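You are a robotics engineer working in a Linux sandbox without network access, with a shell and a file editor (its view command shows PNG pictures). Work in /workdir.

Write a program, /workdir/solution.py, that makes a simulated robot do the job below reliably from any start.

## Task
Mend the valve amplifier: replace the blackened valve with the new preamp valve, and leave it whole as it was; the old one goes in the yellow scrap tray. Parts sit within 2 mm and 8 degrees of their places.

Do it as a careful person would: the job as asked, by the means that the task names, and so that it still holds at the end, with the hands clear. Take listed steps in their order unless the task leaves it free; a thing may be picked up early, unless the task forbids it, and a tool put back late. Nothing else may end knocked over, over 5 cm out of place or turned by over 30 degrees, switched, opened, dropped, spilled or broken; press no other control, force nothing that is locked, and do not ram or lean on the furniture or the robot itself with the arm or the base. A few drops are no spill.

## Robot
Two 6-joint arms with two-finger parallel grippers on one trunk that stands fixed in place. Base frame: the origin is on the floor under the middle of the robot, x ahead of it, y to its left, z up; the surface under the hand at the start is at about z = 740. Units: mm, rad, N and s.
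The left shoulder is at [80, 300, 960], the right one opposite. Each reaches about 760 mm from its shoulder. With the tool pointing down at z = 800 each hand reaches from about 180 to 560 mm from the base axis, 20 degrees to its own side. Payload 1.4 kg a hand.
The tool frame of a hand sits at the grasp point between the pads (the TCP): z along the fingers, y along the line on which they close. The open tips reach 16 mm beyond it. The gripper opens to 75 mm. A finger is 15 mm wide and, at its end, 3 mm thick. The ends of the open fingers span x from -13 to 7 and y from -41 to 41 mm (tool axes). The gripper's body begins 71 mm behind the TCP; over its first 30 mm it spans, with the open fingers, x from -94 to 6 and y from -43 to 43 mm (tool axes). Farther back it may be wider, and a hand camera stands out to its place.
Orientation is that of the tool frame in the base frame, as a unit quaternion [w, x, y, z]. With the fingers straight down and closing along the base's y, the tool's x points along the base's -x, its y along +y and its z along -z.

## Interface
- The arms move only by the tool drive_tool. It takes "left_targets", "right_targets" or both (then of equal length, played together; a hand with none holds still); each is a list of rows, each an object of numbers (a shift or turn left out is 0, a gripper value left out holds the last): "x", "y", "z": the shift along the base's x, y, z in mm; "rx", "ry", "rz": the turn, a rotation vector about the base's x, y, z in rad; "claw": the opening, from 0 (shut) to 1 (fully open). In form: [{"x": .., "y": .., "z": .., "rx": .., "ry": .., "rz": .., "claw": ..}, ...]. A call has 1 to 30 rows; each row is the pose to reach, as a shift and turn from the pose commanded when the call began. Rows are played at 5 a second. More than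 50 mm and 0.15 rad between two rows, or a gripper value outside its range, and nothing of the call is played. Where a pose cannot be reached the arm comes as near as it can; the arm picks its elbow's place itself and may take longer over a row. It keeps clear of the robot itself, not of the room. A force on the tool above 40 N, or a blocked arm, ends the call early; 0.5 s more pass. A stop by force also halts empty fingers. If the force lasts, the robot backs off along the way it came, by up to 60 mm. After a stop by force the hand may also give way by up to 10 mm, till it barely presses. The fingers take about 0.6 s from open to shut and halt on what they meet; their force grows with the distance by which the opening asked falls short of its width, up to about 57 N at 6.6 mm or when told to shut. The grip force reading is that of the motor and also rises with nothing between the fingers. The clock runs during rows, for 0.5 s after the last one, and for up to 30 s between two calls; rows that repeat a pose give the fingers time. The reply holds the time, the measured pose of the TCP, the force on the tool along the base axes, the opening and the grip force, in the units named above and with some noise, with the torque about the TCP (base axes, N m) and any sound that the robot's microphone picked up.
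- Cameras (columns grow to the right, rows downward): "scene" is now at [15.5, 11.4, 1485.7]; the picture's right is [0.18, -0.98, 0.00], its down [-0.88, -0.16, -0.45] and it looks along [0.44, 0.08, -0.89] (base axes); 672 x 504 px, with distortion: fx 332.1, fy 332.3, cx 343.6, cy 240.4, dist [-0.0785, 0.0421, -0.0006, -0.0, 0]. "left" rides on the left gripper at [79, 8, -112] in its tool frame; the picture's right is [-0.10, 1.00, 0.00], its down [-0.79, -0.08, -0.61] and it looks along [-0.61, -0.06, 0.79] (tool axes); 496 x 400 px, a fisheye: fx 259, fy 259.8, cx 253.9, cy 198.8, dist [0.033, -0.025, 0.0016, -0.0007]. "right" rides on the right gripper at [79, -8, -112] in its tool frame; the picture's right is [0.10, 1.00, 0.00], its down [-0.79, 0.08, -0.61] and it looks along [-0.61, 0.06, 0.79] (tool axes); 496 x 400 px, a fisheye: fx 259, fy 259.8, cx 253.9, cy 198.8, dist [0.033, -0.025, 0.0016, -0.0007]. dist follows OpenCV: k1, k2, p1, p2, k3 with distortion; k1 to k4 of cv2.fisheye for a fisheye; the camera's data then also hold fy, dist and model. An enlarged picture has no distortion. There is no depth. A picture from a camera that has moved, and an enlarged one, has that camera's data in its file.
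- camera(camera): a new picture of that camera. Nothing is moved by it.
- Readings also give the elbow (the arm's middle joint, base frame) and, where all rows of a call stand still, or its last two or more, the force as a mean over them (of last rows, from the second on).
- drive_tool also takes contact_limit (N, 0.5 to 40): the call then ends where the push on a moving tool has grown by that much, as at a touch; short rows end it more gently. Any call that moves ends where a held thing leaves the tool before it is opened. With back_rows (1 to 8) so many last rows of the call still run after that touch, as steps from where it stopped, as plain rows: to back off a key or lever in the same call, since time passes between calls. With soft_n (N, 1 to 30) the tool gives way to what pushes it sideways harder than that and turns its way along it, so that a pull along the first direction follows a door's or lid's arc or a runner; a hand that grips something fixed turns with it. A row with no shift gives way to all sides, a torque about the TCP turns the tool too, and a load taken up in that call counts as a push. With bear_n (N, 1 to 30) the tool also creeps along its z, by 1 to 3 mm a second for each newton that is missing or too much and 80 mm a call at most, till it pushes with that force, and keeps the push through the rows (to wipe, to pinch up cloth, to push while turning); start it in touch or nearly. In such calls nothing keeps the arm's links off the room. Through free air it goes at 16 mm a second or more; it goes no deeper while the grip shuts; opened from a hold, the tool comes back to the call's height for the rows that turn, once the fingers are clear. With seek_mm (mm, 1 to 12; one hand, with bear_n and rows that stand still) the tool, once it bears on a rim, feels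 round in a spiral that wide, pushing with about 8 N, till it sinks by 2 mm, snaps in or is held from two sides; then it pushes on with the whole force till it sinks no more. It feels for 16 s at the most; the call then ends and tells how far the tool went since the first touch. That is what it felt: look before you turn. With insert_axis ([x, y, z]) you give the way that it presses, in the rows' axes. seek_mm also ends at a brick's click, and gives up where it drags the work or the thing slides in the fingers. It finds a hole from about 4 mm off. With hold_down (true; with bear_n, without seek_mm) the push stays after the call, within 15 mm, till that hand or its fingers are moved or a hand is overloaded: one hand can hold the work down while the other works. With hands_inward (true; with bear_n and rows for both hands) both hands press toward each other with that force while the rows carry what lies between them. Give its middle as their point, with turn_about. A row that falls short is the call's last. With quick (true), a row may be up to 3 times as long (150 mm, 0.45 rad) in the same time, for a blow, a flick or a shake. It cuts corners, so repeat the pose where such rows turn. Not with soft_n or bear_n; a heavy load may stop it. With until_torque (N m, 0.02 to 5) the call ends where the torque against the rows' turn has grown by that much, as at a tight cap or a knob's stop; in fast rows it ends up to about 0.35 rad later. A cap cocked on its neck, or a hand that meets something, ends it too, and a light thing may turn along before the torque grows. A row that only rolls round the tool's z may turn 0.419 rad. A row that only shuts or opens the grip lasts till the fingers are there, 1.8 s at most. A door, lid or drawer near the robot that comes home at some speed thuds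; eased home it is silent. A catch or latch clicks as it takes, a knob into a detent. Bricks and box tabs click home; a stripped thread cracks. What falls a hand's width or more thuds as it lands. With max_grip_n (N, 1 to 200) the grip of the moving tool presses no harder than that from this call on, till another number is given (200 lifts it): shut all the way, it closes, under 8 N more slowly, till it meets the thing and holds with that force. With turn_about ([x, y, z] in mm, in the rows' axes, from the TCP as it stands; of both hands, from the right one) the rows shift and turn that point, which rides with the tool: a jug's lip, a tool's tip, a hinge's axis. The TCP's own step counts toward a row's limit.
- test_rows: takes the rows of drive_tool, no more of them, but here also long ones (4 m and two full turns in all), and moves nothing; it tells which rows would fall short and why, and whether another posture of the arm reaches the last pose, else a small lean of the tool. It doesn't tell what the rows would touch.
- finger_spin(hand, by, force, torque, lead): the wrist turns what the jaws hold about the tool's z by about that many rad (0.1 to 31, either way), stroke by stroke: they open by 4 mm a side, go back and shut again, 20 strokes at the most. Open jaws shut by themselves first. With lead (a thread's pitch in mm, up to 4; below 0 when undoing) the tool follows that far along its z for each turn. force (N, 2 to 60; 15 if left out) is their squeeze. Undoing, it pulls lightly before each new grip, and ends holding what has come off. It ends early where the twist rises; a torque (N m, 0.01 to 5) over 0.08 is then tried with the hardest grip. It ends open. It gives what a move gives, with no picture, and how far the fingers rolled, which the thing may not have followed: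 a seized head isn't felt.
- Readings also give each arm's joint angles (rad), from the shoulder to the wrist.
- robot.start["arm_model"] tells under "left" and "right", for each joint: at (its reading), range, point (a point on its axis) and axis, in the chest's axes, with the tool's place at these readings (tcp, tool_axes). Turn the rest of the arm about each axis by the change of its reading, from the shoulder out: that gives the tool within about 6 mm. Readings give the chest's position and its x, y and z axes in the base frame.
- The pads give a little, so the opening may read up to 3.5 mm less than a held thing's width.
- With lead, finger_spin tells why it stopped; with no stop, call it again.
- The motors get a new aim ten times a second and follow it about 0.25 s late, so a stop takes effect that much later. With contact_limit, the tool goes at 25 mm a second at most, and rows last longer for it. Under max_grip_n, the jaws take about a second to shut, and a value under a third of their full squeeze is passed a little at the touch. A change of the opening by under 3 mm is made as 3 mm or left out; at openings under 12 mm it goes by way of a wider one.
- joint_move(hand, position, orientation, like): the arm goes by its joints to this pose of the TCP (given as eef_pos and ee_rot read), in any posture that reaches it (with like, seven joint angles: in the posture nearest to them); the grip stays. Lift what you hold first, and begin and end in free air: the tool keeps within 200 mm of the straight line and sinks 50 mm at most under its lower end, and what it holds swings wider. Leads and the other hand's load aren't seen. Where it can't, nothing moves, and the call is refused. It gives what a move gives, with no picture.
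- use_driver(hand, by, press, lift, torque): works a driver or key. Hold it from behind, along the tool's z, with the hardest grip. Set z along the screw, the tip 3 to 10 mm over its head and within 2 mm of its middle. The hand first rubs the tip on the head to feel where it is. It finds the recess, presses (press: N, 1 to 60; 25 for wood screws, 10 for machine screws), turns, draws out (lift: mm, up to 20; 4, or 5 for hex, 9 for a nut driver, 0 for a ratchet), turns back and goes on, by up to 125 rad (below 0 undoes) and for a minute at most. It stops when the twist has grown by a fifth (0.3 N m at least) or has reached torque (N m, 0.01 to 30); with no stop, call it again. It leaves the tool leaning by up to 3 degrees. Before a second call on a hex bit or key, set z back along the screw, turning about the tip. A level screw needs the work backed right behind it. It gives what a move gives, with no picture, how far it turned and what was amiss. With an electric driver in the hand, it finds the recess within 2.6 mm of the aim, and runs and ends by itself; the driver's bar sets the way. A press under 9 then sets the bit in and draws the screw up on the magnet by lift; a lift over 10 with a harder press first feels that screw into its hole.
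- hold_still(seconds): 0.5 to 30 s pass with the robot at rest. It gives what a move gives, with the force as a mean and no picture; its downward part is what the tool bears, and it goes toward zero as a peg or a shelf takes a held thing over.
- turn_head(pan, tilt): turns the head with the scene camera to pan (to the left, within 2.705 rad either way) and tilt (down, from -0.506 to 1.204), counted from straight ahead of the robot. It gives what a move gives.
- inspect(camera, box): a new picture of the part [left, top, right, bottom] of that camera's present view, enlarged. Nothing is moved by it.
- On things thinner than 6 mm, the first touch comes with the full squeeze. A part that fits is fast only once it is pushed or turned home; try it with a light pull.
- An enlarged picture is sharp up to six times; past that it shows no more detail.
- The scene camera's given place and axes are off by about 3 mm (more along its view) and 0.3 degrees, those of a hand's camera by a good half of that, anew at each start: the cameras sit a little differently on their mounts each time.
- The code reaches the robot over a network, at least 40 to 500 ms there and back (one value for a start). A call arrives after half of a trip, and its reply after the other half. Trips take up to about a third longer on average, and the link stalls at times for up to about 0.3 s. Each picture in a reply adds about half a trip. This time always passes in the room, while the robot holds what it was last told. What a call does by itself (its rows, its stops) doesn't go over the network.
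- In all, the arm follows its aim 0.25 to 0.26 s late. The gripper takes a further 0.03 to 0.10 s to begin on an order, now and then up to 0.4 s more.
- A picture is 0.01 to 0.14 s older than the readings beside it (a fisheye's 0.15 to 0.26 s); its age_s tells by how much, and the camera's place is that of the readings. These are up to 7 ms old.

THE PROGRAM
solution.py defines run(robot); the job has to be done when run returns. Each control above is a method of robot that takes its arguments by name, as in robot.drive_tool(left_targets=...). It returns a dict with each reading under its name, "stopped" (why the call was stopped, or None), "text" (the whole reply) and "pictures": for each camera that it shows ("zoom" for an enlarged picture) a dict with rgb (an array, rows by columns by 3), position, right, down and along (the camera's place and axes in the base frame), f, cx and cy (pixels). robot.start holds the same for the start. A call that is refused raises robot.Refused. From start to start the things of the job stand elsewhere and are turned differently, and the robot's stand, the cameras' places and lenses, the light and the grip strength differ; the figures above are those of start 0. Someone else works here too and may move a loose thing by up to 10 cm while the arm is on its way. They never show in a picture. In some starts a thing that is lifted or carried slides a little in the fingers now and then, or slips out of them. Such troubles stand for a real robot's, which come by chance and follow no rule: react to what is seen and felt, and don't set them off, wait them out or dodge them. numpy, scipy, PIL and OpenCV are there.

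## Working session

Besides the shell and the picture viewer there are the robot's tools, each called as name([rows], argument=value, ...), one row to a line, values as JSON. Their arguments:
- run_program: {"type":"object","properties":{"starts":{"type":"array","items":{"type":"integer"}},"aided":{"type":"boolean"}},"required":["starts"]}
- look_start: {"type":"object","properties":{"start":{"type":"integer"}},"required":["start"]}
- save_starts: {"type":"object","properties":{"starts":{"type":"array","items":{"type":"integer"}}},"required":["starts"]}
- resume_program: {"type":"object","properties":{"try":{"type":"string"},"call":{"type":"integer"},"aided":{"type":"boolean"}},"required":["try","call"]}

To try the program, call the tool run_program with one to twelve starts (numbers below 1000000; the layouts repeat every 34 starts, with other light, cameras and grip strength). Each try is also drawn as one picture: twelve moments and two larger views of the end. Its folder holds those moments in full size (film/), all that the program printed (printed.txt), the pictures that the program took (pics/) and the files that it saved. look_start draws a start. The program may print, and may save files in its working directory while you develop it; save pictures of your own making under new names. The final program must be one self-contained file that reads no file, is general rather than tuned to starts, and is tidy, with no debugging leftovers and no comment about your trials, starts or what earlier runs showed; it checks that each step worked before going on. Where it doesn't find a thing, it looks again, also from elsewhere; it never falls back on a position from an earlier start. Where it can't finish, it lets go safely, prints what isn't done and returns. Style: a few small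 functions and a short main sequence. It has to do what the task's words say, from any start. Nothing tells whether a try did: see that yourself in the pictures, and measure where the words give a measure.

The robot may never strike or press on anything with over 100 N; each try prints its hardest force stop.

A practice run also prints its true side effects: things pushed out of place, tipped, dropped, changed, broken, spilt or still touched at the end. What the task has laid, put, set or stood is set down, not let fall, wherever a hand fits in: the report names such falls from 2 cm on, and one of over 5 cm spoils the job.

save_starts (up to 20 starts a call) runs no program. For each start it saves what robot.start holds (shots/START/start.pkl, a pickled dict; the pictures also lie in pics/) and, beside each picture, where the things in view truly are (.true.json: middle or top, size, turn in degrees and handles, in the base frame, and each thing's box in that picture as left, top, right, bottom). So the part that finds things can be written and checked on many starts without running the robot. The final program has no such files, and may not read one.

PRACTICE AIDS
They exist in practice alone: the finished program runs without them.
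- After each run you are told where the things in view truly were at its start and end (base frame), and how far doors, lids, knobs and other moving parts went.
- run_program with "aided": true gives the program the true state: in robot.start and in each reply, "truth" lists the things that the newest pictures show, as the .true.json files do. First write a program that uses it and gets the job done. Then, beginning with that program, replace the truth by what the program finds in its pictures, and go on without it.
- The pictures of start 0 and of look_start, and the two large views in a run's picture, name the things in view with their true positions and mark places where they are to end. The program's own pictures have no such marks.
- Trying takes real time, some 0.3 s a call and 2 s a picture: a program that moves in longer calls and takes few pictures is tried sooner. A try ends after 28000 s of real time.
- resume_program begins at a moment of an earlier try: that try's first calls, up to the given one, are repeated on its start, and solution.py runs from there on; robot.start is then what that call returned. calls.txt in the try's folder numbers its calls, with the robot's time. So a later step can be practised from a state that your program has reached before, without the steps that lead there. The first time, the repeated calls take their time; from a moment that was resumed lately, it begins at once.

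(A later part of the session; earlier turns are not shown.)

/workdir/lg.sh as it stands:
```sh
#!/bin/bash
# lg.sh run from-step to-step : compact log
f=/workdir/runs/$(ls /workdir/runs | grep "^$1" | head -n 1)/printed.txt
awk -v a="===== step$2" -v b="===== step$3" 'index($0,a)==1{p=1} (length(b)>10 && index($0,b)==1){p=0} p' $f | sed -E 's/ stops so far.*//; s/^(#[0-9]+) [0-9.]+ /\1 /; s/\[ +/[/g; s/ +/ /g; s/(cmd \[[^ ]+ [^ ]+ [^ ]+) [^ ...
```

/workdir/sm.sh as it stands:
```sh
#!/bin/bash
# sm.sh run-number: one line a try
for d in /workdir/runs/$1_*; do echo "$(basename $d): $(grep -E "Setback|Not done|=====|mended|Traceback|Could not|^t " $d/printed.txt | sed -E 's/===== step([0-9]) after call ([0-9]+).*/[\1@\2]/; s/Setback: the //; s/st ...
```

run_program(starts=[118,119,120,121,136,137,138,139,140,141,142,143], aided=true)

```text
start 118: the program ran to its end; ended at 459 s after 272 calls; force stops 0; side effects: none; picture: runs/035_start118/film.png
truly, at the start (base frame, mm): valve cage middle [377.0, 80.0, 861.0], turned -90.0 degrees; preamp valve middle [425.0, 318.0, 784.0], turned -88.0 degrees; power valve middle [377.0, 80.0, 833.0], turned -90.0 degrees; rectifier valve middle [377.0, 10.0, 829.0], turned -90.0 degrees; shield can middle [377.0, 150.0, 835.0], turned -90.0 degrees; yellow scrap tray top [436.0, -211.0, 744.0], turned -87.0 degrees; valve stand middle [425.0, 318.0, 752.0], turned -88.0 degrees; yellow scrap tray middle [436.0, -211.0, 755.0], turned -87.0 degrees; valve amplifier middle [400.0, 80.0, 800.0], turned -90.0 degrees; leaflet middle [648.0, 39.0, 873.0], turned -80.0 degrees
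truly, at the end (base frame, mm): valve cage middle [377.0, 79.0, 861.0], turned -90.0 degrees; power valve middle [377.0, 80.0, 833.0], turned -90.0 degrees; rectifier valve middle [377.0, 10.0, 829.0], turned -90.0 degrees; shield can middle [377.0, 150.0, 835.0], turned -89.0 degrees; blackened valve middle [441.0, -203.0, 759.0], turned -77.0 degrees; yellow scrap tray top [436.0, -211.0, 744.0], turned -87.0 degrees; valve stand middle [425.0, 319.0, 752.0], turned -88.0 degrees; yellow scrap tray middle [436.0, -211.0, 755.0], turned -87.0 degrees; valve amplifier middle [400.0, 80.0, 800.0], turned -90.0 degrees

start 119: the program ran to its end; ended at 442 s after 280 calls; force stops 0; side effects: none; picture: runs/035_start119/film.png
truly, at the start (base frame, mm): valve cage middle [427.0, 30.0, 861.0], turned -90.0 degrees; preamp valve middle [478.0, 303.0, 784.0], turned -91.0 degrees; power valve middle [427.0, 30.0, 833.0], turned -90.0 degrees; rectifier valve middle [427.0, -40.0, 829.0], turned -90.0 degrees; shield can middle [427.0, 100.0, 835.0], turned -90.0 degrees; yellow scrap tray top [513.0, -267.0, 744.0], turned -90.0 degrees; valve stand middle [478.0, 303.0, 752.0], turned -91.0 degrees; yellow scrap tray middle [513.0, -267.0, 755.0], turned -90.0 degrees; valve amplifier middle [450.0, 30.0, 800.0], turned -90.0 degrees; leaflet middle [724.0, -51.0, 873.0], turned -103.0 degrees
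truly, at the end (base frame, mm): valve cage middle [426.0, 30.0, 861.0], turned -90.0 degrees; power valve middle [427.0, 30.0, 833.0], turned -90.0 degrees; rectifier valve middle [427.0, -40.0, 829.0], turned -90.0 degrees; shield can middle [427.0, 100.0, 835.0], turned -91.0 degrees; blackened valve middle [517.0, -264.0, 760.0], turned -81.0 degrees; yellow scrap tray top [513.0, -267.0, 744.0], turned -90.0 degrees; valve stand middle [478.0, 303.0, 752.0], turned -91.0 degrees; yellow scrap tray middle [513.0, -267.0, 755.0], turned -90.0 degrees

start 120: the program ran to its end; ended at 519 s after 290 calls; force stops 0; side effects: none; picture: runs/035_start120/film.png
truly, at the start (base frame, mm): valve cage middle [377.0, 30.0, 861.0], turned -90.0 degrees; preamp valve middle [432.0, 297.0, 784.0], turned -97.0 degrees; power valve middle [377.0, 30.0, 833.0], turned -90.0 degrees; rectifier valve middle [377.0, -40.0, 829.0], turned -90.0 degrees; shield can middle [377.0, 100.0, 835.0], turned -90.0 degrees; yellow scrap tray top [440.0, -240.0, 744.0], turned -90.0 degrees; valve stand middle [432.0, 297.0, 752.0], turned -97.0 degrees; yellow scrap tray middle [440.0, -240.0, 755.0], turned -90.0 degrees; valve amplifier middle [400.0, 30.0, 800.0], turned -90.0 degrees; leaflet middle [674.0, 50.0, 873.0], turned -109.0 degrees
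truly, at the end (base frame, mm): valve cage middle [377.0, 29.0, 861.0], turned -90.0 degrees; power valve middle [377.0, 30.0, 833.0], turned -90.0 degrees; rectifier valve middle [377.0, -40.0, 829.0], turned -90.0 degrees; shield can middle [377.0, 100.0, 835.0], turned -92.0 degrees; blackened valve middle [449.0, -235.0, 760.0], turned -78.0 degrees; yellow scrap tray top [440.0, -240.0, 744.0], turned -90.0 degrees; valve stand middle [432.0, 298.0, 752.0], turned -97.0 degrees; yellow scrap tray middle [440.0, -240.0, 755.0], turned -90.0 degrees

start 121: the program ran to its end; ended at 413 s after 278 calls; force stops 0; side effects: none; picture: runs/035_start121/film.png
truly, at the start (base frame, mm): valve cage middle [427.0, 80.0, 861.0], turned -90.0 degrees; preamp valve middle [474.0, 316.0, 784.0], turned -82.0 degrees; power valve middle [427.0, 80.0, 833.0], turned -90.0 degrees; rectifier valve middle [427.0, 10.0, 829.0], turned -90.0 degrees; shield can middle [427.0, 150.0, 835.0], turned -90.0 degrees; yellow scrap tray top [536.0, -218.0, 744.0], turned -60.0 degrees; valve stand middle [474.0, 316.0, 752.0], turned -82.0 degrees; yellow scrap tray middle [536.0, -218.0, 755.0], turned -60.0 degrees; valve amplifier middle [450.0, 80.0, 800.0], turned -90.0 degrees; leaflet middle [694.0, 181.0, 873.0], turned -95.0 degrees
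truly, at the end (base frame, mm): valve cage middle [428.0, 79.0, 861.0], turned -90.0 degrees; power valve middle [427.0, 80.0, 833.0], turned -90.0 degrees; rectifier valve middle [427.0, 10.0, 829.0], turned -90.0 degrees; shield can middle [427.0, 150.0, 835.0], turned -90.0 degrees; blackened valve middle [543.0, -207.0, 760.0], turned -81.0 degrees; yellow scrap tray top [536.0, -218.0, 744.0], turned -60.0 degrees; valve stand middle [474.0, 316.0, 752.0], turned -82.0 degrees; yellow scrap tray middle [536.0, -218.0, 755.0], turned -60.0 degrees; valve amplifier middle [450.0, 80.0, 800.0], turned -90.0 degrees

start 136: the program ran to its end; ended at 469 s after 288 calls; force stops 0; side effects: none; picture: runs/035_start136/film.png
truly, at the start (base frame, mm): valve cage middle [427.0, 30.0, 861.0], turned -90.0 degrees; preamp valve middle [483.0, 269.0, 784.0], turned -90.0 degrees; power valve middle [427.0, 30.0, 833.0], turned -90.0 degrees; rectifier valve middle [427.0, -40.0, 829.0], turned -90.0 degrees; shield can middle [427.0, 100.0, 835.0], turned -90.0 degrees; yellow scrap tray top [492.0, -245.0, 744.0], turned -86.0 degrees; valve stand middle [483.0, 269.0, 752.0], turned -90.0 degrees; yellow scrap tray middle [492.0, -245.0, 755.0], turned -86.0 degrees; valve amplifier middle [450.0, 30.0, 800.0], turned -90.0 degrees; leaflet middle [729.0, 22.0, 873.0], turned -74.0 degrees
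truly, at the end (base frame, mm): valve cage middle [427.0, 30.0, 861.0], turned -90.0 degrees; power valve middle [427.0, 30.0, 833.0], turned -90.0 degrees; rectifier valve middle [427.0, -40.0, 829.0], turned -90.0 degrees; shield can middle [427.0, 100.0, 835.0], turned -90.0 degrees; blackened valve middle [495.0, -245.0, 760.0], turned -80.0 degrees; yellow scrap tray top [492.0, -245.0, 744.0], turned -86.0 degrees; valve stand middle [483.0, 269.0, 752.0], turned -90.0 degrees; yellow scrap tray middle [492.0, -245.0, 755.0], turned -86.0 degrees

start 137: the program ran to its end; ended at 390 s after 273 calls; force stops 0; side effects: none; picture: runs/035_start137/film.png
truly, at the start (base frame, mm): valve cage middle [377.0, 80.0, 861.0], turned -90.0 degrees; preamp valve middle [430.0, 327.0, 784.0], turned -87.0 degrees; power valve middle [377.0, 80.0, 833.0], turned -90.0 degrees; rectifier valve middle [377.0, 10.0, 829.0], turned -90.0 degrees; shield can middle [377.0, 150.0, 835.0], turned -90.0 degrees; yellow scrap tray top [440.0, -190.0, 744.0], turned -90.0 degrees; valve stand middle [430.0, 327.0, 752.0], turned -87.0 degrees; yellow scrap tray middle [440.0, -190.0, 755.0], turned -90.0 degrees; valve amplifier middle [400.0, 80.0, 800.0], turned -90.0 degrees; leaflet middle [679.0, -17.0, 873.0], turned -109.0 degrees
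truly, at the end (base frame, mm): valve cage middle [377.0, 80.0, 861.0], turned -90.0 degrees; power valve middle [377.0, 80.0, 833.0], turned -90.0 degrees; rectifier valve middle [377.0, 10.0, 829.0], turned -90.0 degrees; shield can middle [377.0, 150.0, 835.0], turned -90.0 degrees; blackened valve middle [446.0, -189.0, 760.0], turned -76.0 degrees; yellow scrap tray top [440.0, -190.0, 744.0], turned -90.0 degrees; valve stand middle [431.0, 326.0, 752.0], turned -87.0 degrees; yellow scrap tray middle [440.0, -190.0, 755.0], turned -90.0 degrees; valve amplifier middle [400.0, 80.0, 800.0], turned -90.0 degrees

start 138: the program ran to its end; ended at 520 s after 283 calls; force stops 0; side effects: none; picture: runs/035_start138/film.png
truly, at the start (base frame, mm): valve cage middle [477.0, 30.0, 861.0], turned -90.0 degrees; preamp valve middle [528.0, 276.0, 784.0], turned -94.0 degrees; power valve middle [477.0, 30.0, 833.0], turned -90.0 degrees; rectifier valve middle [477.0, -40.0, 829.0], turned -90.0 degrees; shield can middle [477.0, 100.0, 835.0], turned -90.0 degrees; yellow scrap tray top [561.0, -259.0, 744.0], turned -61.0 degrees; valve stand middle [528.0, 276.0, 752.0], turned -94.0 degrees; yellow scrap tray middle [561.0, -259.0, 755.0], turned -61.0 degrees; valve amplifier middle [500.0, 30.0, 800.0], turned -90.0 degrees; leaflet middle [782.0, 59.0, 873.0], turned -86.0 degrees
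truly, at the end (base frame, mm): valve cage middle [477.0, 30.0, 861.0], turned -90.0 degrees; power valve middle [477.0, 30.0, 833.0], turned -90.0 degrees; rectifier valve middle [477.0, -40.0, 829.0], turned -90.0 degrees; shield can middle [477.0, 100.0, 835.0], turned -90.0 degrees; blackened valve middle [555.0, -250.0, 760.0], turned -79.0 degrees; yellow scrap tray top [561.0, -259.0, 744.0], turned -61.0 degrees; valve stand middle [528.0, 275.0, 752.0], turned -94.0 degrees; yellow scrap tray middle [561.0, -259.0, 755.0], turned -61.0 degrees

start 139: the program ran to its end; ended at 461 s after 275 calls; force stops 0; side effects: none; picture: runs/035_start139/film.png
truly, at the start (base frame, mm): valve cage middle [377.0, 30.0, 861.0], turned -90.0 degrees; preamp valve middle [430.0, 260.0, 784.0], turned -90.0 degrees; power valve middle [377.0, 30.0, 833.0], turned -90.0 degrees; rectifier valve middle [377.0, -40.0, 829.0], turned -90.0 degrees; shield can middle [377.0, 100.0, 835.0], turned -90.0 degrees; yellow scrap tray top [446.0, -227.0, 744.0], turned -105.0 degrees; valve stand middle [430.0, 260.0, 752.0], turned -90.0 degrees; yellow scrap tray middle [446.0, -227.0, 755.0], turned -105.0 degrees; valve amplifier middle [400.0, 30.0, 800.0], turned -90.0 degrees; leaflet middle [679.0, 27.0, 873.0], turned -104.0 degrees
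truly, at the end (base frame, mm): valve cage middle [377.0, 29.0, 861.0], turned -90.0 degrees; power valve middle [377.0, 30.0, 833.0], turned -90.0 degrees; rectifier valve middle [377.0, -40.0, 829.0], turned -90.0 degrees; shield can middle [377.0, 100.0, 835.0], turned -90.0 degrees; blackened valve middle [450.0, -233.0, 759.0], turned -85.0 degrees; yellow scrap tray top [446.0, -227.0, 744.0], turned -105.0 degrees; valve stand middle [430.0, 260.0, 752.0], turned -90.0 degrees; yellow scrap tray middle [446.0, -227.0, 755.0], turned -105.0 degrees

start 140: the program ran to its end; ended at 415 s after 281 calls; force stops 0; side effects: none; picture: runs/035_start140/film.png
truly, at the start (base frame, mm): valve cage middle [477.0, 80.0, 861.0], turned -90.0 degrees; preamp valve middle [529.0, 319.0, 784.0], turned -86.0 degrees; power valve middle [477.0, 80.0, 833.0], turned -90.0 degrees; rectifier valve middle [477.0, 10.0, 829.0], turned -90.0 degrees; shield can middle [477.0, 150.0, 835.0], turned -90.0 degrees; yellow scrap tray top [540.0, -190.0, 744.0], turned -90.0 degrees; valve stand middle [529.0, 319.0, 752.0], turned -86.0 degrees; yellow scrap tray middle [540.0, -190.0, 755.0], turned -90.0 degrees; valve amplifier middle [500.0, 80.0, 800.0], turned -90.0 degrees; leaflet middle [759.0, -25.0, 873.0], turned -76.0 degrees
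truly, at the end (base frame, mm): valve cage middle [477.0, 80.0, 861.0], turned -90.0 degrees; power valve middle [477.0, 80.0, 833.0], turned -90.0 degrees; rectifier valve middle [477.0, 10.0, 829.0], turned -90.0 degrees; shield can middle [477.0, 150.0, 835.0], turned -90.0 degrees; blackened valve middle [540.0, -193.0, 760.0], turned -85.0 degrees; yellow scrap tray top [540.0, -190.0, 744.0], turned -90.0 degrees; valve stand middle [530.0, 319.0, 752.0], turned -85.0 degrees; yellow scrap tray middle [540.0, -190.0, 755.0], turned -90.0 degrees

start 141: the program ran to its end; ended at 702 s after 353 calls; force stops 0; side effects: none; picture: runs/035_start141/film.png
truly, at the start (base frame, mm): valve cage middle [427.0, 80.0, 861.0], turned -90.0 degrees; preamp valve middle [477.0, 309.0, 784.0], turned -57.0 degrees; power valve middle [427.0, 80.0, 833.0], turned -90.0 degrees; rectifier valve middle [427.0, 10.0, 829.0], turned -90.0 degrees; shield can middle [427.0, 150.0, 835.0], turned -90.0 degrees; yellow scrap tray top [487.0, -216.0, 744.0], turned -80.0 degrees; valve stand middle [477.0, 309.0, 752.0], turned -57.0 degrees; yellow scrap tray middle [487.0, -216.0, 755.0], turned -80.0 degrees; valve amplifier middle [450.0, 80.0, 800.0], turned -90.0 degrees; leaflet middle [706.0, 43.0, 873.0], turned -79.0 degrees
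truly, at the end (base frame, mm): valve cage middle [427.0, 80.0, 861.0], turned -90.0 degrees; power valve middle [427.0, 80.0, 833.0], turned -90.0 degrees; rectifier valve middle [427.0, 10.0, 829.0], turned -90.0 degrees; shield can middle [427.0, 150.0, 835.0], turned -90.0 degrees; blackened valve middle [493.0, -205.0, 760.0], turned -77.0 degrees; yellow scrap tray top [487.0, -216.0, 744.0], turned -80.0 degrees; valve stand middle [479.0, 308.0, 752.0], turned -57.0 degrees; yellow scrap tray middle [487.0, -216.0, 755.0], turned -80.0 degrees

start 142: the program ran to its end; ended at 570 s after 284 calls; force stops 0; side effects: none; picture: runs/035_start142/film.png
truly, at the start (base frame, mm): valve cage middle [377.0, -20.0, 861.0], turned -90.0 degrees; preamp valve middle [423.0, 214.0, 784.0], turned -85.0 degrees; power valve middle [377.0, -20.0, 833.0], turned -90.0 degrees; rectifier valve middle [377.0, -90.0, 829.0], turned -90.0 degrees; shield can middle [377.0, 50.0, 835.0], turned -90.0 degrees; yellow scrap tray top [440.0, -287.0, 744.0], turned -97.0 degrees; yellow scrap tray middle [440.0, -287.0, 755.0], turned -97.0 degrees; valve stand middle [423.0, 214.0, 752.0], turned -85.0 degrees; valve amplifier middle [400.0, -20.0, 800.0], turned -90.0 degrees; leaflet middle [648.0, -113.0, 873.0], turned -98.0 degrees
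truly, at the end (base frame, mm): valve cage middle [377.0, -20.0, 861.0], turned -90.0 degrees; power valve middle [377.0, -20.0, 833.0], turned -90.0 degrees; rectifier valve middle [377.0, -90.0, 829.0], turned -90.0 degrees; shield can middle [377.0, 50.0, 835.0], turned -91.0 degrees; blackened valve middle [441.0, -291.0, 759.0], turned -84.0 degrees; yellow scrap tray top [440.0, -287.0, 744.0], turned -97.0 degrees; yellow scrap tray middle [440.0, -287.0, 755.0], turned -97.0 degrees; valve stand middle [423.0, 215.0, 752.0], turned -86.0 degrees

start 143: the program ran to its end; ended at 534 s after 291 calls; force stops 0; side effects: none; picture: runs/035_start143/film.png
truly, at the start (base frame, mm): valve cage middle [427.0, 80.0, 861.0], turned -90.0 degrees; preamp valve middle [480.0, 310.0, 784.0], turned -90.0 degrees; power valve middle [427.0, 80.0, 833.0], turned -90.0 degrees; rectifier valve middle [427.0, 10.0, 829.0], turned -90.0 degrees; shield can middle [427.0, 150.0, 835.0], turned -90.0 degrees; yellow scrap tray top [511.0, -185.0, 744.0], turned -92.0 degrees; valve stand middle [480.0, 310.0, 752.0], turned -90.0 degrees; yellow scrap tray middle [511.0, -185.0, 755.0], turned -92.0 degrees; valve amplifier middle [450.0, 80.0, 800.0], turned -90.0 degrees; leaflet middle [717.0, 93.0, 873.0], turned -96.0 degrees
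truly, at the end (base frame, mm): valve cage middle [427.0, 80.0, 861.0], turned -90.0 degrees; power valve middle [427.0, 80.0, 833.0], turned -90.0 degrees; rectifier valve middle [427.0, 10.0, 829.0], turned -90.0 degrees; shield can middle [427.0, 150.0, 835.0], turned -90.0 degrees; blackened valve middle [523.0, -183.0, 760.0], turned -79.0 degrees; yellow scrap tray top [511.0, -185.0, 744.0], turned -92.0 degrees; valve stand middle [480.0, 310.0, 752.0], turned -90.0 degrees; yellow scrap tray middle [511.0, -185.0, 755.0], turned -92.0 degrees
```

```bash
cd /workdir && ./sm.sh 035; for d in runs/035_*; do echo $(basename $d) $(grep -c "heard: snap" $d/printed.txt) $(grep "truth" $d/printed.txt | grep -o "preamp [^;]*" | tail -1); done; ls runs/035_start141 | head -20
```

```text
035_start118: [0@0] [1@48] [2@87] [3@124] [4@171] [5@230] The amplifier is mended. t None cpu 57 
035_start119: [0@0] [1@50] [2@88] [3@126] [4@174] [5@235] The amplifier is mended. t None cpu 51 
035_start120: [0@0] [1@47] [2@90] [3@129] [4@175] shield can is not to be seen where it was looked for. [5@246] The amplifier is mended. t None cpu 67 
035_start121: [0@0] [1@45] [2@84] [3@122] [4@168] [5@230] The amplifier is mended. t None cpu 53 
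035_start136: [0@0] [1@53] [2@93] [3@130] [4@178] [5@237] The amplifier is mended. t None cpu 59 
035_start137: [0@0] [1@47] [2@91] [3@126] [4@172] [5@230] The amplifier is mended. t None cpu 51 
035_start138: [0@0] [1@46] [2@85] [3@123] [4@172] [5@236] The amplifier is mended. t None cpu 53 
035_start139: [0@0] [1@45] [2@87] [3@122] [4@168] [5@226] The amplifier is mended. t None cpu 52 
035_start140: [0@0] [1@48] [2@87] [3@124] [4@171] [5@230] The amplifier is mended. t None cpu 53 
035_start141: [0@0] cage slipped out of the left hand. [1@101] [2@140] [3@180] [4@226] [5@285] cage slipped out of the left hand. The amplifier is mended. t None cpu 107 
035_start142: [0@0] [1@49] [2@94] [3@130] [4@175] shield can is not to be seen where it was looked for. [5@240] The amplifier is mended. t None cpu 63 
035_start143: [0@0] [1@48] [2@93] [3@133] [4@185] [5@244] The amplifier is mended. t None cpu 53 
035_start118 2 preamp [377, 150, 824] 1 0
035_start119 2 preamp [427, 100, 824] 0 0
035_start120 2 preamp [377, 100, 824] 0 0
035_start121 2 preamp [427, 150, 824] 0 0
035_start136 2 preamp [427, 100, 824] 0 0
035_start137 2 preamp [377, 150, 824] 0 0
035_start138 2 preamp [477, 100, 824] 0 0
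035_start139 2 preamp [377, 100, 824] 0 0
035_start140 2 preamp [477, 150, 824] 0 0
035_start141 2 preamp [427, 150, 824] 0 0
035_start142 2 preamp [377, 50, 824] 0 0
035_start143 2 preamp [427, 150, 824] 0 0
calls.txt
film
film.png
fits.pkl
pics
printed.txt
solution.py
states.txt
view1.png
view10.png
view104.png
view107.png
view11.png
view110.png
view111.png
view112.png
view113.png
view117.png
view12.png
view121.png
```

View /workdir/runs/035_start141/film.png

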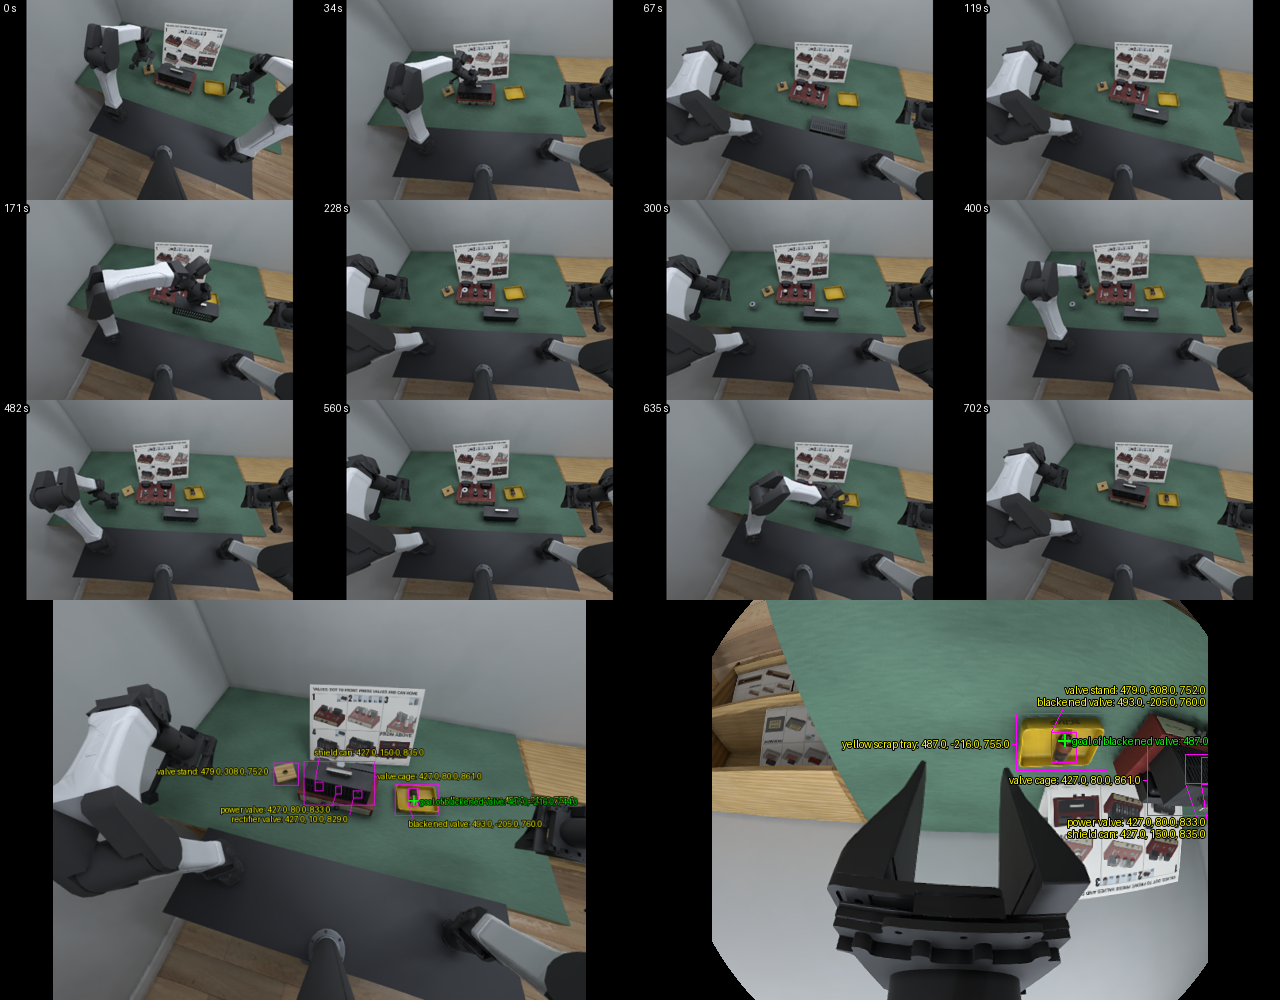

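```bash
cd /workdir && for f in $(grep -l "cage slipped" runs/0*/printed.txt); do echo "$f"; grep -B1 -A14 "cage slipped" $f | grep -E "slipped|truth cage|^#.*(leaves|left the|STOPPED)" | sed -E 's/cmd .*F /F /; s/ +/ /g' | cut -c1-170; done 2>/dev/null | head -90
```

```text
runs/013_start2/printed.txt
#24 40.4 l move<lift<take_off<cage_off tool [ 476.6 28.6 1020. ] F [ 0.3 -0.1 0. ] w 0.0 40.2 stopped in row 9 (left hand): the held thing left the tool; the commanded po
TROUBLE the cage slipped out of the left hand
 truth cage [490, 14, 865] 2 8
runs/013_start6/printed.txt
#23 36.3 l move<set_down<cage_off tool [ 244.3 -135.8 973.8] F [ 0.2 1. -0.1] w 0.0 41.3 heard: thud stopped in row 6 (left hand): the held thing left the tool; the comma
TROUBLE the cage slipped out of the left hand
 truth cage [250, -88, 799] -5 0
runs/015_start12/printed.txt
#27 43.3 l move<set_down<cage_off tool [ 250.2 -139.1 917.1] F [0. 0.6 0.4] w 0.0 45.0 stopped in row 11 (left hand): the held thing left the tool; the commanded pose is 
TROUBLE the cage slipped out of the left hand
 truth cage [247, -96, 799] -1 0
runs/015_start19/printed.txt
#49 76.0 l move<set_down<cage_off tool [288.6 -28.8 975.9] F [0.2 1.4 1.7] w 0.0 40.3 heard: thud stopped in row 6 (left hand): the held thing left the tool; the commande
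TROUBLE the cage slipped out of the left hand
 truth cage [291, -10, 799] 6 0
runs/016_start8/printed.txt
#25 41.5 l move<set_down<cage_off tool [247.4 -95.5 957.2] F [-0.5 0.1 2. ] w 0.0 42.6 heard: thud stopped in row 7 (left hand): the held thing left the tool; the command
TROUBLE the cage slipped out of the left hand
 truth cage [209, -68, 799] 4 0
runs/021_start19/printed.txt
#18 30.7 l move<fetch tool [426.4 84.9 955.3] F [ 0.6 0. -2.7] w 0.0 39.7 stopped in row 5 (left hand): the held thing left the tool; the commanded pose is now the measur
Setback: the cage slipped out of the left hand.
runs/023_start74/printed.txt
#44 72.5 l lower<set_down<put_aside tool [ 244.6 -208.2 901.4] F [-0.7 -0.4 0. ] w 0.0 41.6 stopped in row 3 (left hand): the held thing left the tool; the commanded pose
Setback: the cage slipped out of the left hand.
 truth cage [243, -190, 799] 0 0
runs/024_start81/printed.txt
#248 344.0 l move<rise<carry<put_in_place tool [ 239.8 -105.2 933.9] F [-1. 0. -2.2] w 0.0 42.1 stopped in row 4 (left hand): the held thing left the tool; the commanded 
Setback: the cage slipped out of the left hand.
 truth cage [251, -95, 799] 3 0
runs/025_start109/printed.txt
#256 361.2 l move<rise<carry<put_in_place tool [ 306.3 -102.8 993.3] F [-0.4 -0.1 -2. ] w 0.0 40.2 heard: thud stopped in row 10 (left hand): the held thing left the tool
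Setback: the cage slipped out of the left hand.
 truth cage [223, -98, 776] -1 90
runs/025_start116/printed.txt
#263 381.7 l move<rise<carry<put_in_place tool [ 309.8 -157.6 958. ] F [ 0.3 0.6 -2.2] w 0.0 44.2 stopped in row 6 (left hand): the held thing left the tool; the commande
Setback: the cage slipped out of the left hand.
 truth cage [223, -153, 776] 2 90
runs/032_start109/printed.txt
#93 161.8 l d3<move<rise<carry<put_in_place tool [328.7 -94.9 967.2] F [ 0.4 -0.6 -2.6] w 0.0 44.8 stopped in row 7 (left hand): the held thing left the tool; the command
Setback: the cage slipped out of the left hand.
 truth cage [236, -93, 776] -3 90
runs/033_start116/printed.txt
#22 37.0 l move<rise<carry tool [ 438. 22.1 1007.5] F [ 0. -0.1 -0.6] w 0.0 42.5 stopped in row 6 (left hand): the held thing left the tool; the commanded pose is now the
Setback the cage slipped out of the left hand
 truth cage [438, 30, 865] 2 6
runs/035_start141/printed.txt
#24 52.7 l move<settle<carry<put_aside tool [296.2 -97.9 938.9] F [-0.6 0.2 -0.3] w 0.0 43.8 heard: thud stopped in row 9 (left hand): the held thing left the tool; the c
Setback: the cage slipped out of the left hand.
 truth cage [221, -92, 776] 1 90
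#303 594.4 l move<rise<carry<put_in_place tool [ 307.6 -103.9 961.7] F [-0.2 -0.6 -1.8] w 0.0 43.7 stopped in row 7 (left hand): the held thing left the tool; the command
Setback: the cage slipped out of the left hand.
 truth cage [294, -112, 799] -4 0
```

```bash
cd /workdir && for r in 034_start106 034_start109 034_start111 034_start116 035_start141; do echo $r; ./lg.sh $r 0 | grep -E "r tip_up |truth cage.* (90|0)$|best<see<tip_up" | awk '/best<see<tip_up/{l=$0; next} /r tip_up/{if(l){print l; l=""}; print; p=1; next} p{print; p=0}' | cut -c1-130; done; ls runs/030_start109/pics | head -50 | tr '\n' ' '
```

```text
034_start106
 fit19 best<see<tip_up [332. -84.8 770.9 -126.5 2.7 125.8] d [0.2 0.4 -0.1 0. -0.1 -0. ] share 0.85 n 368
#70 r tip_up [324.1 -105.8 820.6] cmd [-0. 0. -8.1] short [2.2 0.9 -5.8] F [2.6 0. 24.6] w 0.0 37.4
#71 r tip_up [347.7 -107.8 820.1] cmd [45. -1.8 -3.] short [21.4 0.2 -2.5] F [-4.3 -1.5 13.8] w 0.0 37.1
#72 r tip_up [428.1 -106.2 779.4] cmd [55. -2.2 -28.] short [-25.4 -3.8 12.7] F [-5.8 -2.2 0.4] w 0.0 37.2
 truth cage [365, -89, 799] -2 0
034_start109
 fit19 best<see<tip_up [286.5 -88.4 775.3 -127.3 2.6 125.6] d [0.3 0.5 -0. 0. -0.5 -0.1] share 0.80 n 370
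#62 r tip_up [278.8 -109. 830. ] cmd [-0. 0. -7.9] short [2.4 1.2 -5.9] F [6.8 -2. 25.4] w 0.0 44.3
#63 r tip_up [302.3 -111.6 828.8] cmd [45. -1.6 -3.] short [21.5 1. -1.8] F [-4.6 -0.6 12.7] w 0.0 44.9
#64 r tip_up [379.9 -108.5 789.6] cmd [55. -1.9 -28.] short [-22.6 -5. 11.2] F [-4.8 -1.3 1.9] w 0.0 44.5
 truth cage [321, -86, 799] -2 0
034_start111
 fit19 best<see<tip_up [284.8 -183.3 767.6 -127.1 2.3 125.8] d [0.4 0.1 -0.2 1.3 -0.8 0.5] share 0.77 n 356
#74 r tip_up [276.4 -204.4 819.3] cmd [-0. 0. -10.3] short [2.9 0.9 -7.4] F [4.9 0.1 29.1] w 0.0 39.0
#75 r tip_up [295.1 -205.8 820.3] cmd [45. -1.4 -3.] short [26.3 -0. -4.] F [-6.5 -1.2 13.7] w 0.0 38.5
#76 r tip_up [378.4 -204. 779.1] cmd [55. -1.8 -28.] short [-28.3 -3.6 13.2] F [-2.9 -0.1 0.7] w 0.0 38.3
 truth cage [323, -186, 799] -1 0
034_start116
 fit19 best<see<tip_up [296.6 -147.5 772.7 -127.4 4.2 124.7] d [0.1 0.4 -0.7 -0.1 -1.1 -0.2] share 0.89 n 393
#68 r tip_up [288.4 -168.2 820.4] cmd [-0. 0. -8.1] short [2.5 1. -6.] F [4.9 0. 27.3] w 0.0 44.3
#69 r tip_up [335.2 -171.3 808.7] cmd [44.9 -2.4 -3.] short [-1.9 0.7 8.7] F [-3. 0.2 0.9] w 0.0 44.5
#70 r tip_up [393.6 -172.4 778.8] cmd [54.9 -3. -28.] short [-3.5 -1.9 1.9] F [-4.1 -0.7 1.1] w 0.0 43.8
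 fit28 best<see<tip_up [298.3 -146.2 773.5 -127.1 3.9 125. ] d [-0.1 0.3 0. -0.1 -0.6 -0.2] share 0.83 n 382
#93 r tip_up [287.2 -166.2 819.7] cmd [-0. 0. -10.3] short [3.7 0.8 -6.5] F [5.7 -0.3 29.4] w 0.0 44.4
#94 r tip_up [331.9 -167.4 808.5] cmd [44.9 -2.3 -3.] short [0.2 -1.1 8.2] F [-2.6 -0.9 1.5] w 0.0 44.4
#95 r tip_up [391.4 -168.1 778.4] cmd [54.9 -2.9 -28.] short [-4.6 -2.2 2.1] F [-4.5 -1.5 1.7] w 0.0 44.4
 fit38 best<see<tip_up [296.6 -148.6 772.3 -127. 3.9 125.2] d [-0.4 0.6 1.1 -0.8 -0.9 -0.4] share 0.80 n 377
#120 r tip_up [281.9 -168.4 819.7] cmd [-0. 0. -4.4] short [2.5 0.9 -2.9] F [5.4 -1.7 28.1] w 0.0 44.7
#121 r tip_up [303.8 -170.8 819.2] cmd [44.9 -2.3 -3.] short [23. 0.1 -2.5] F [-4. -1.3 13.2] w 0.0 44.8
#122 r tip_up [383.7 -170.8 781. ] cmd [54.9 -2.8 -28.] short [-25. -2.8 10.2] F [-3.2 -0.7 2.1] w 0.0 44.2
 truth cage [328, -143, 799] -3 0
035_start141
 fit16 best<see<tip_up [278.7 -94.8 774.5 127.5 -0.4 -126.2] d [0.2 0.3 -0.6 1. -0.3 0.2] share 0.84 n 371
#42 r tip_up [268.7 -115.3 824.2] cmd [-0. -0. -9.8] short [2.4 1.1 -7.4] F [3.6 -1.5 27.3] w 0.0 43.6
#43 r tip_up [291.8 -116.4 823.6] cmd [45. 0.2 -3.] short [21.9 1.3 -2.4] F [-4.8 -1.1 13.8] w 0.0 44.1
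#44 r tip_up [371.1 -112.9 784. ] cmd [55. 0.2 -28.] short [-24.3 -3.3 11.6] F [-4. -1.8 -0.1] w 0.0 43.4
 truth cage [321, -91, 799] 0 0
000_left.json 000_left.png 000_right.json 000_right.png 000_scene.json 000_scene.png 007_scene.json 007_scene.png 008_zoom.json 008_zoom.png 011_left.json 011_left.png 013_left.json 013_left.png 016_left.json 016_left.png 025_zoom.json 025_zoom.png 028_zoom.json 028_zoom.png 030_zoom.json 030_zoom.png 052_scene.json 052_scene.png 053_zoom.json 053_zoom.png 054_zoom.json 054_zoom.png 055_zoom.json 055_zoom.png 060_right.json 060_right.png 076_scene.json 076_scene.png 077_zoom.json 077_zoom.png 078_zoom.json 078_zoom.png 082_left.json 082_left.png 085_left.json 085_left.png 095_zoom.json 095_zoom.png 097_zoom.json 097_zoom.png 100_zoom.json 100_zoom.png 103_zoom.json 103_zoom.png 
```

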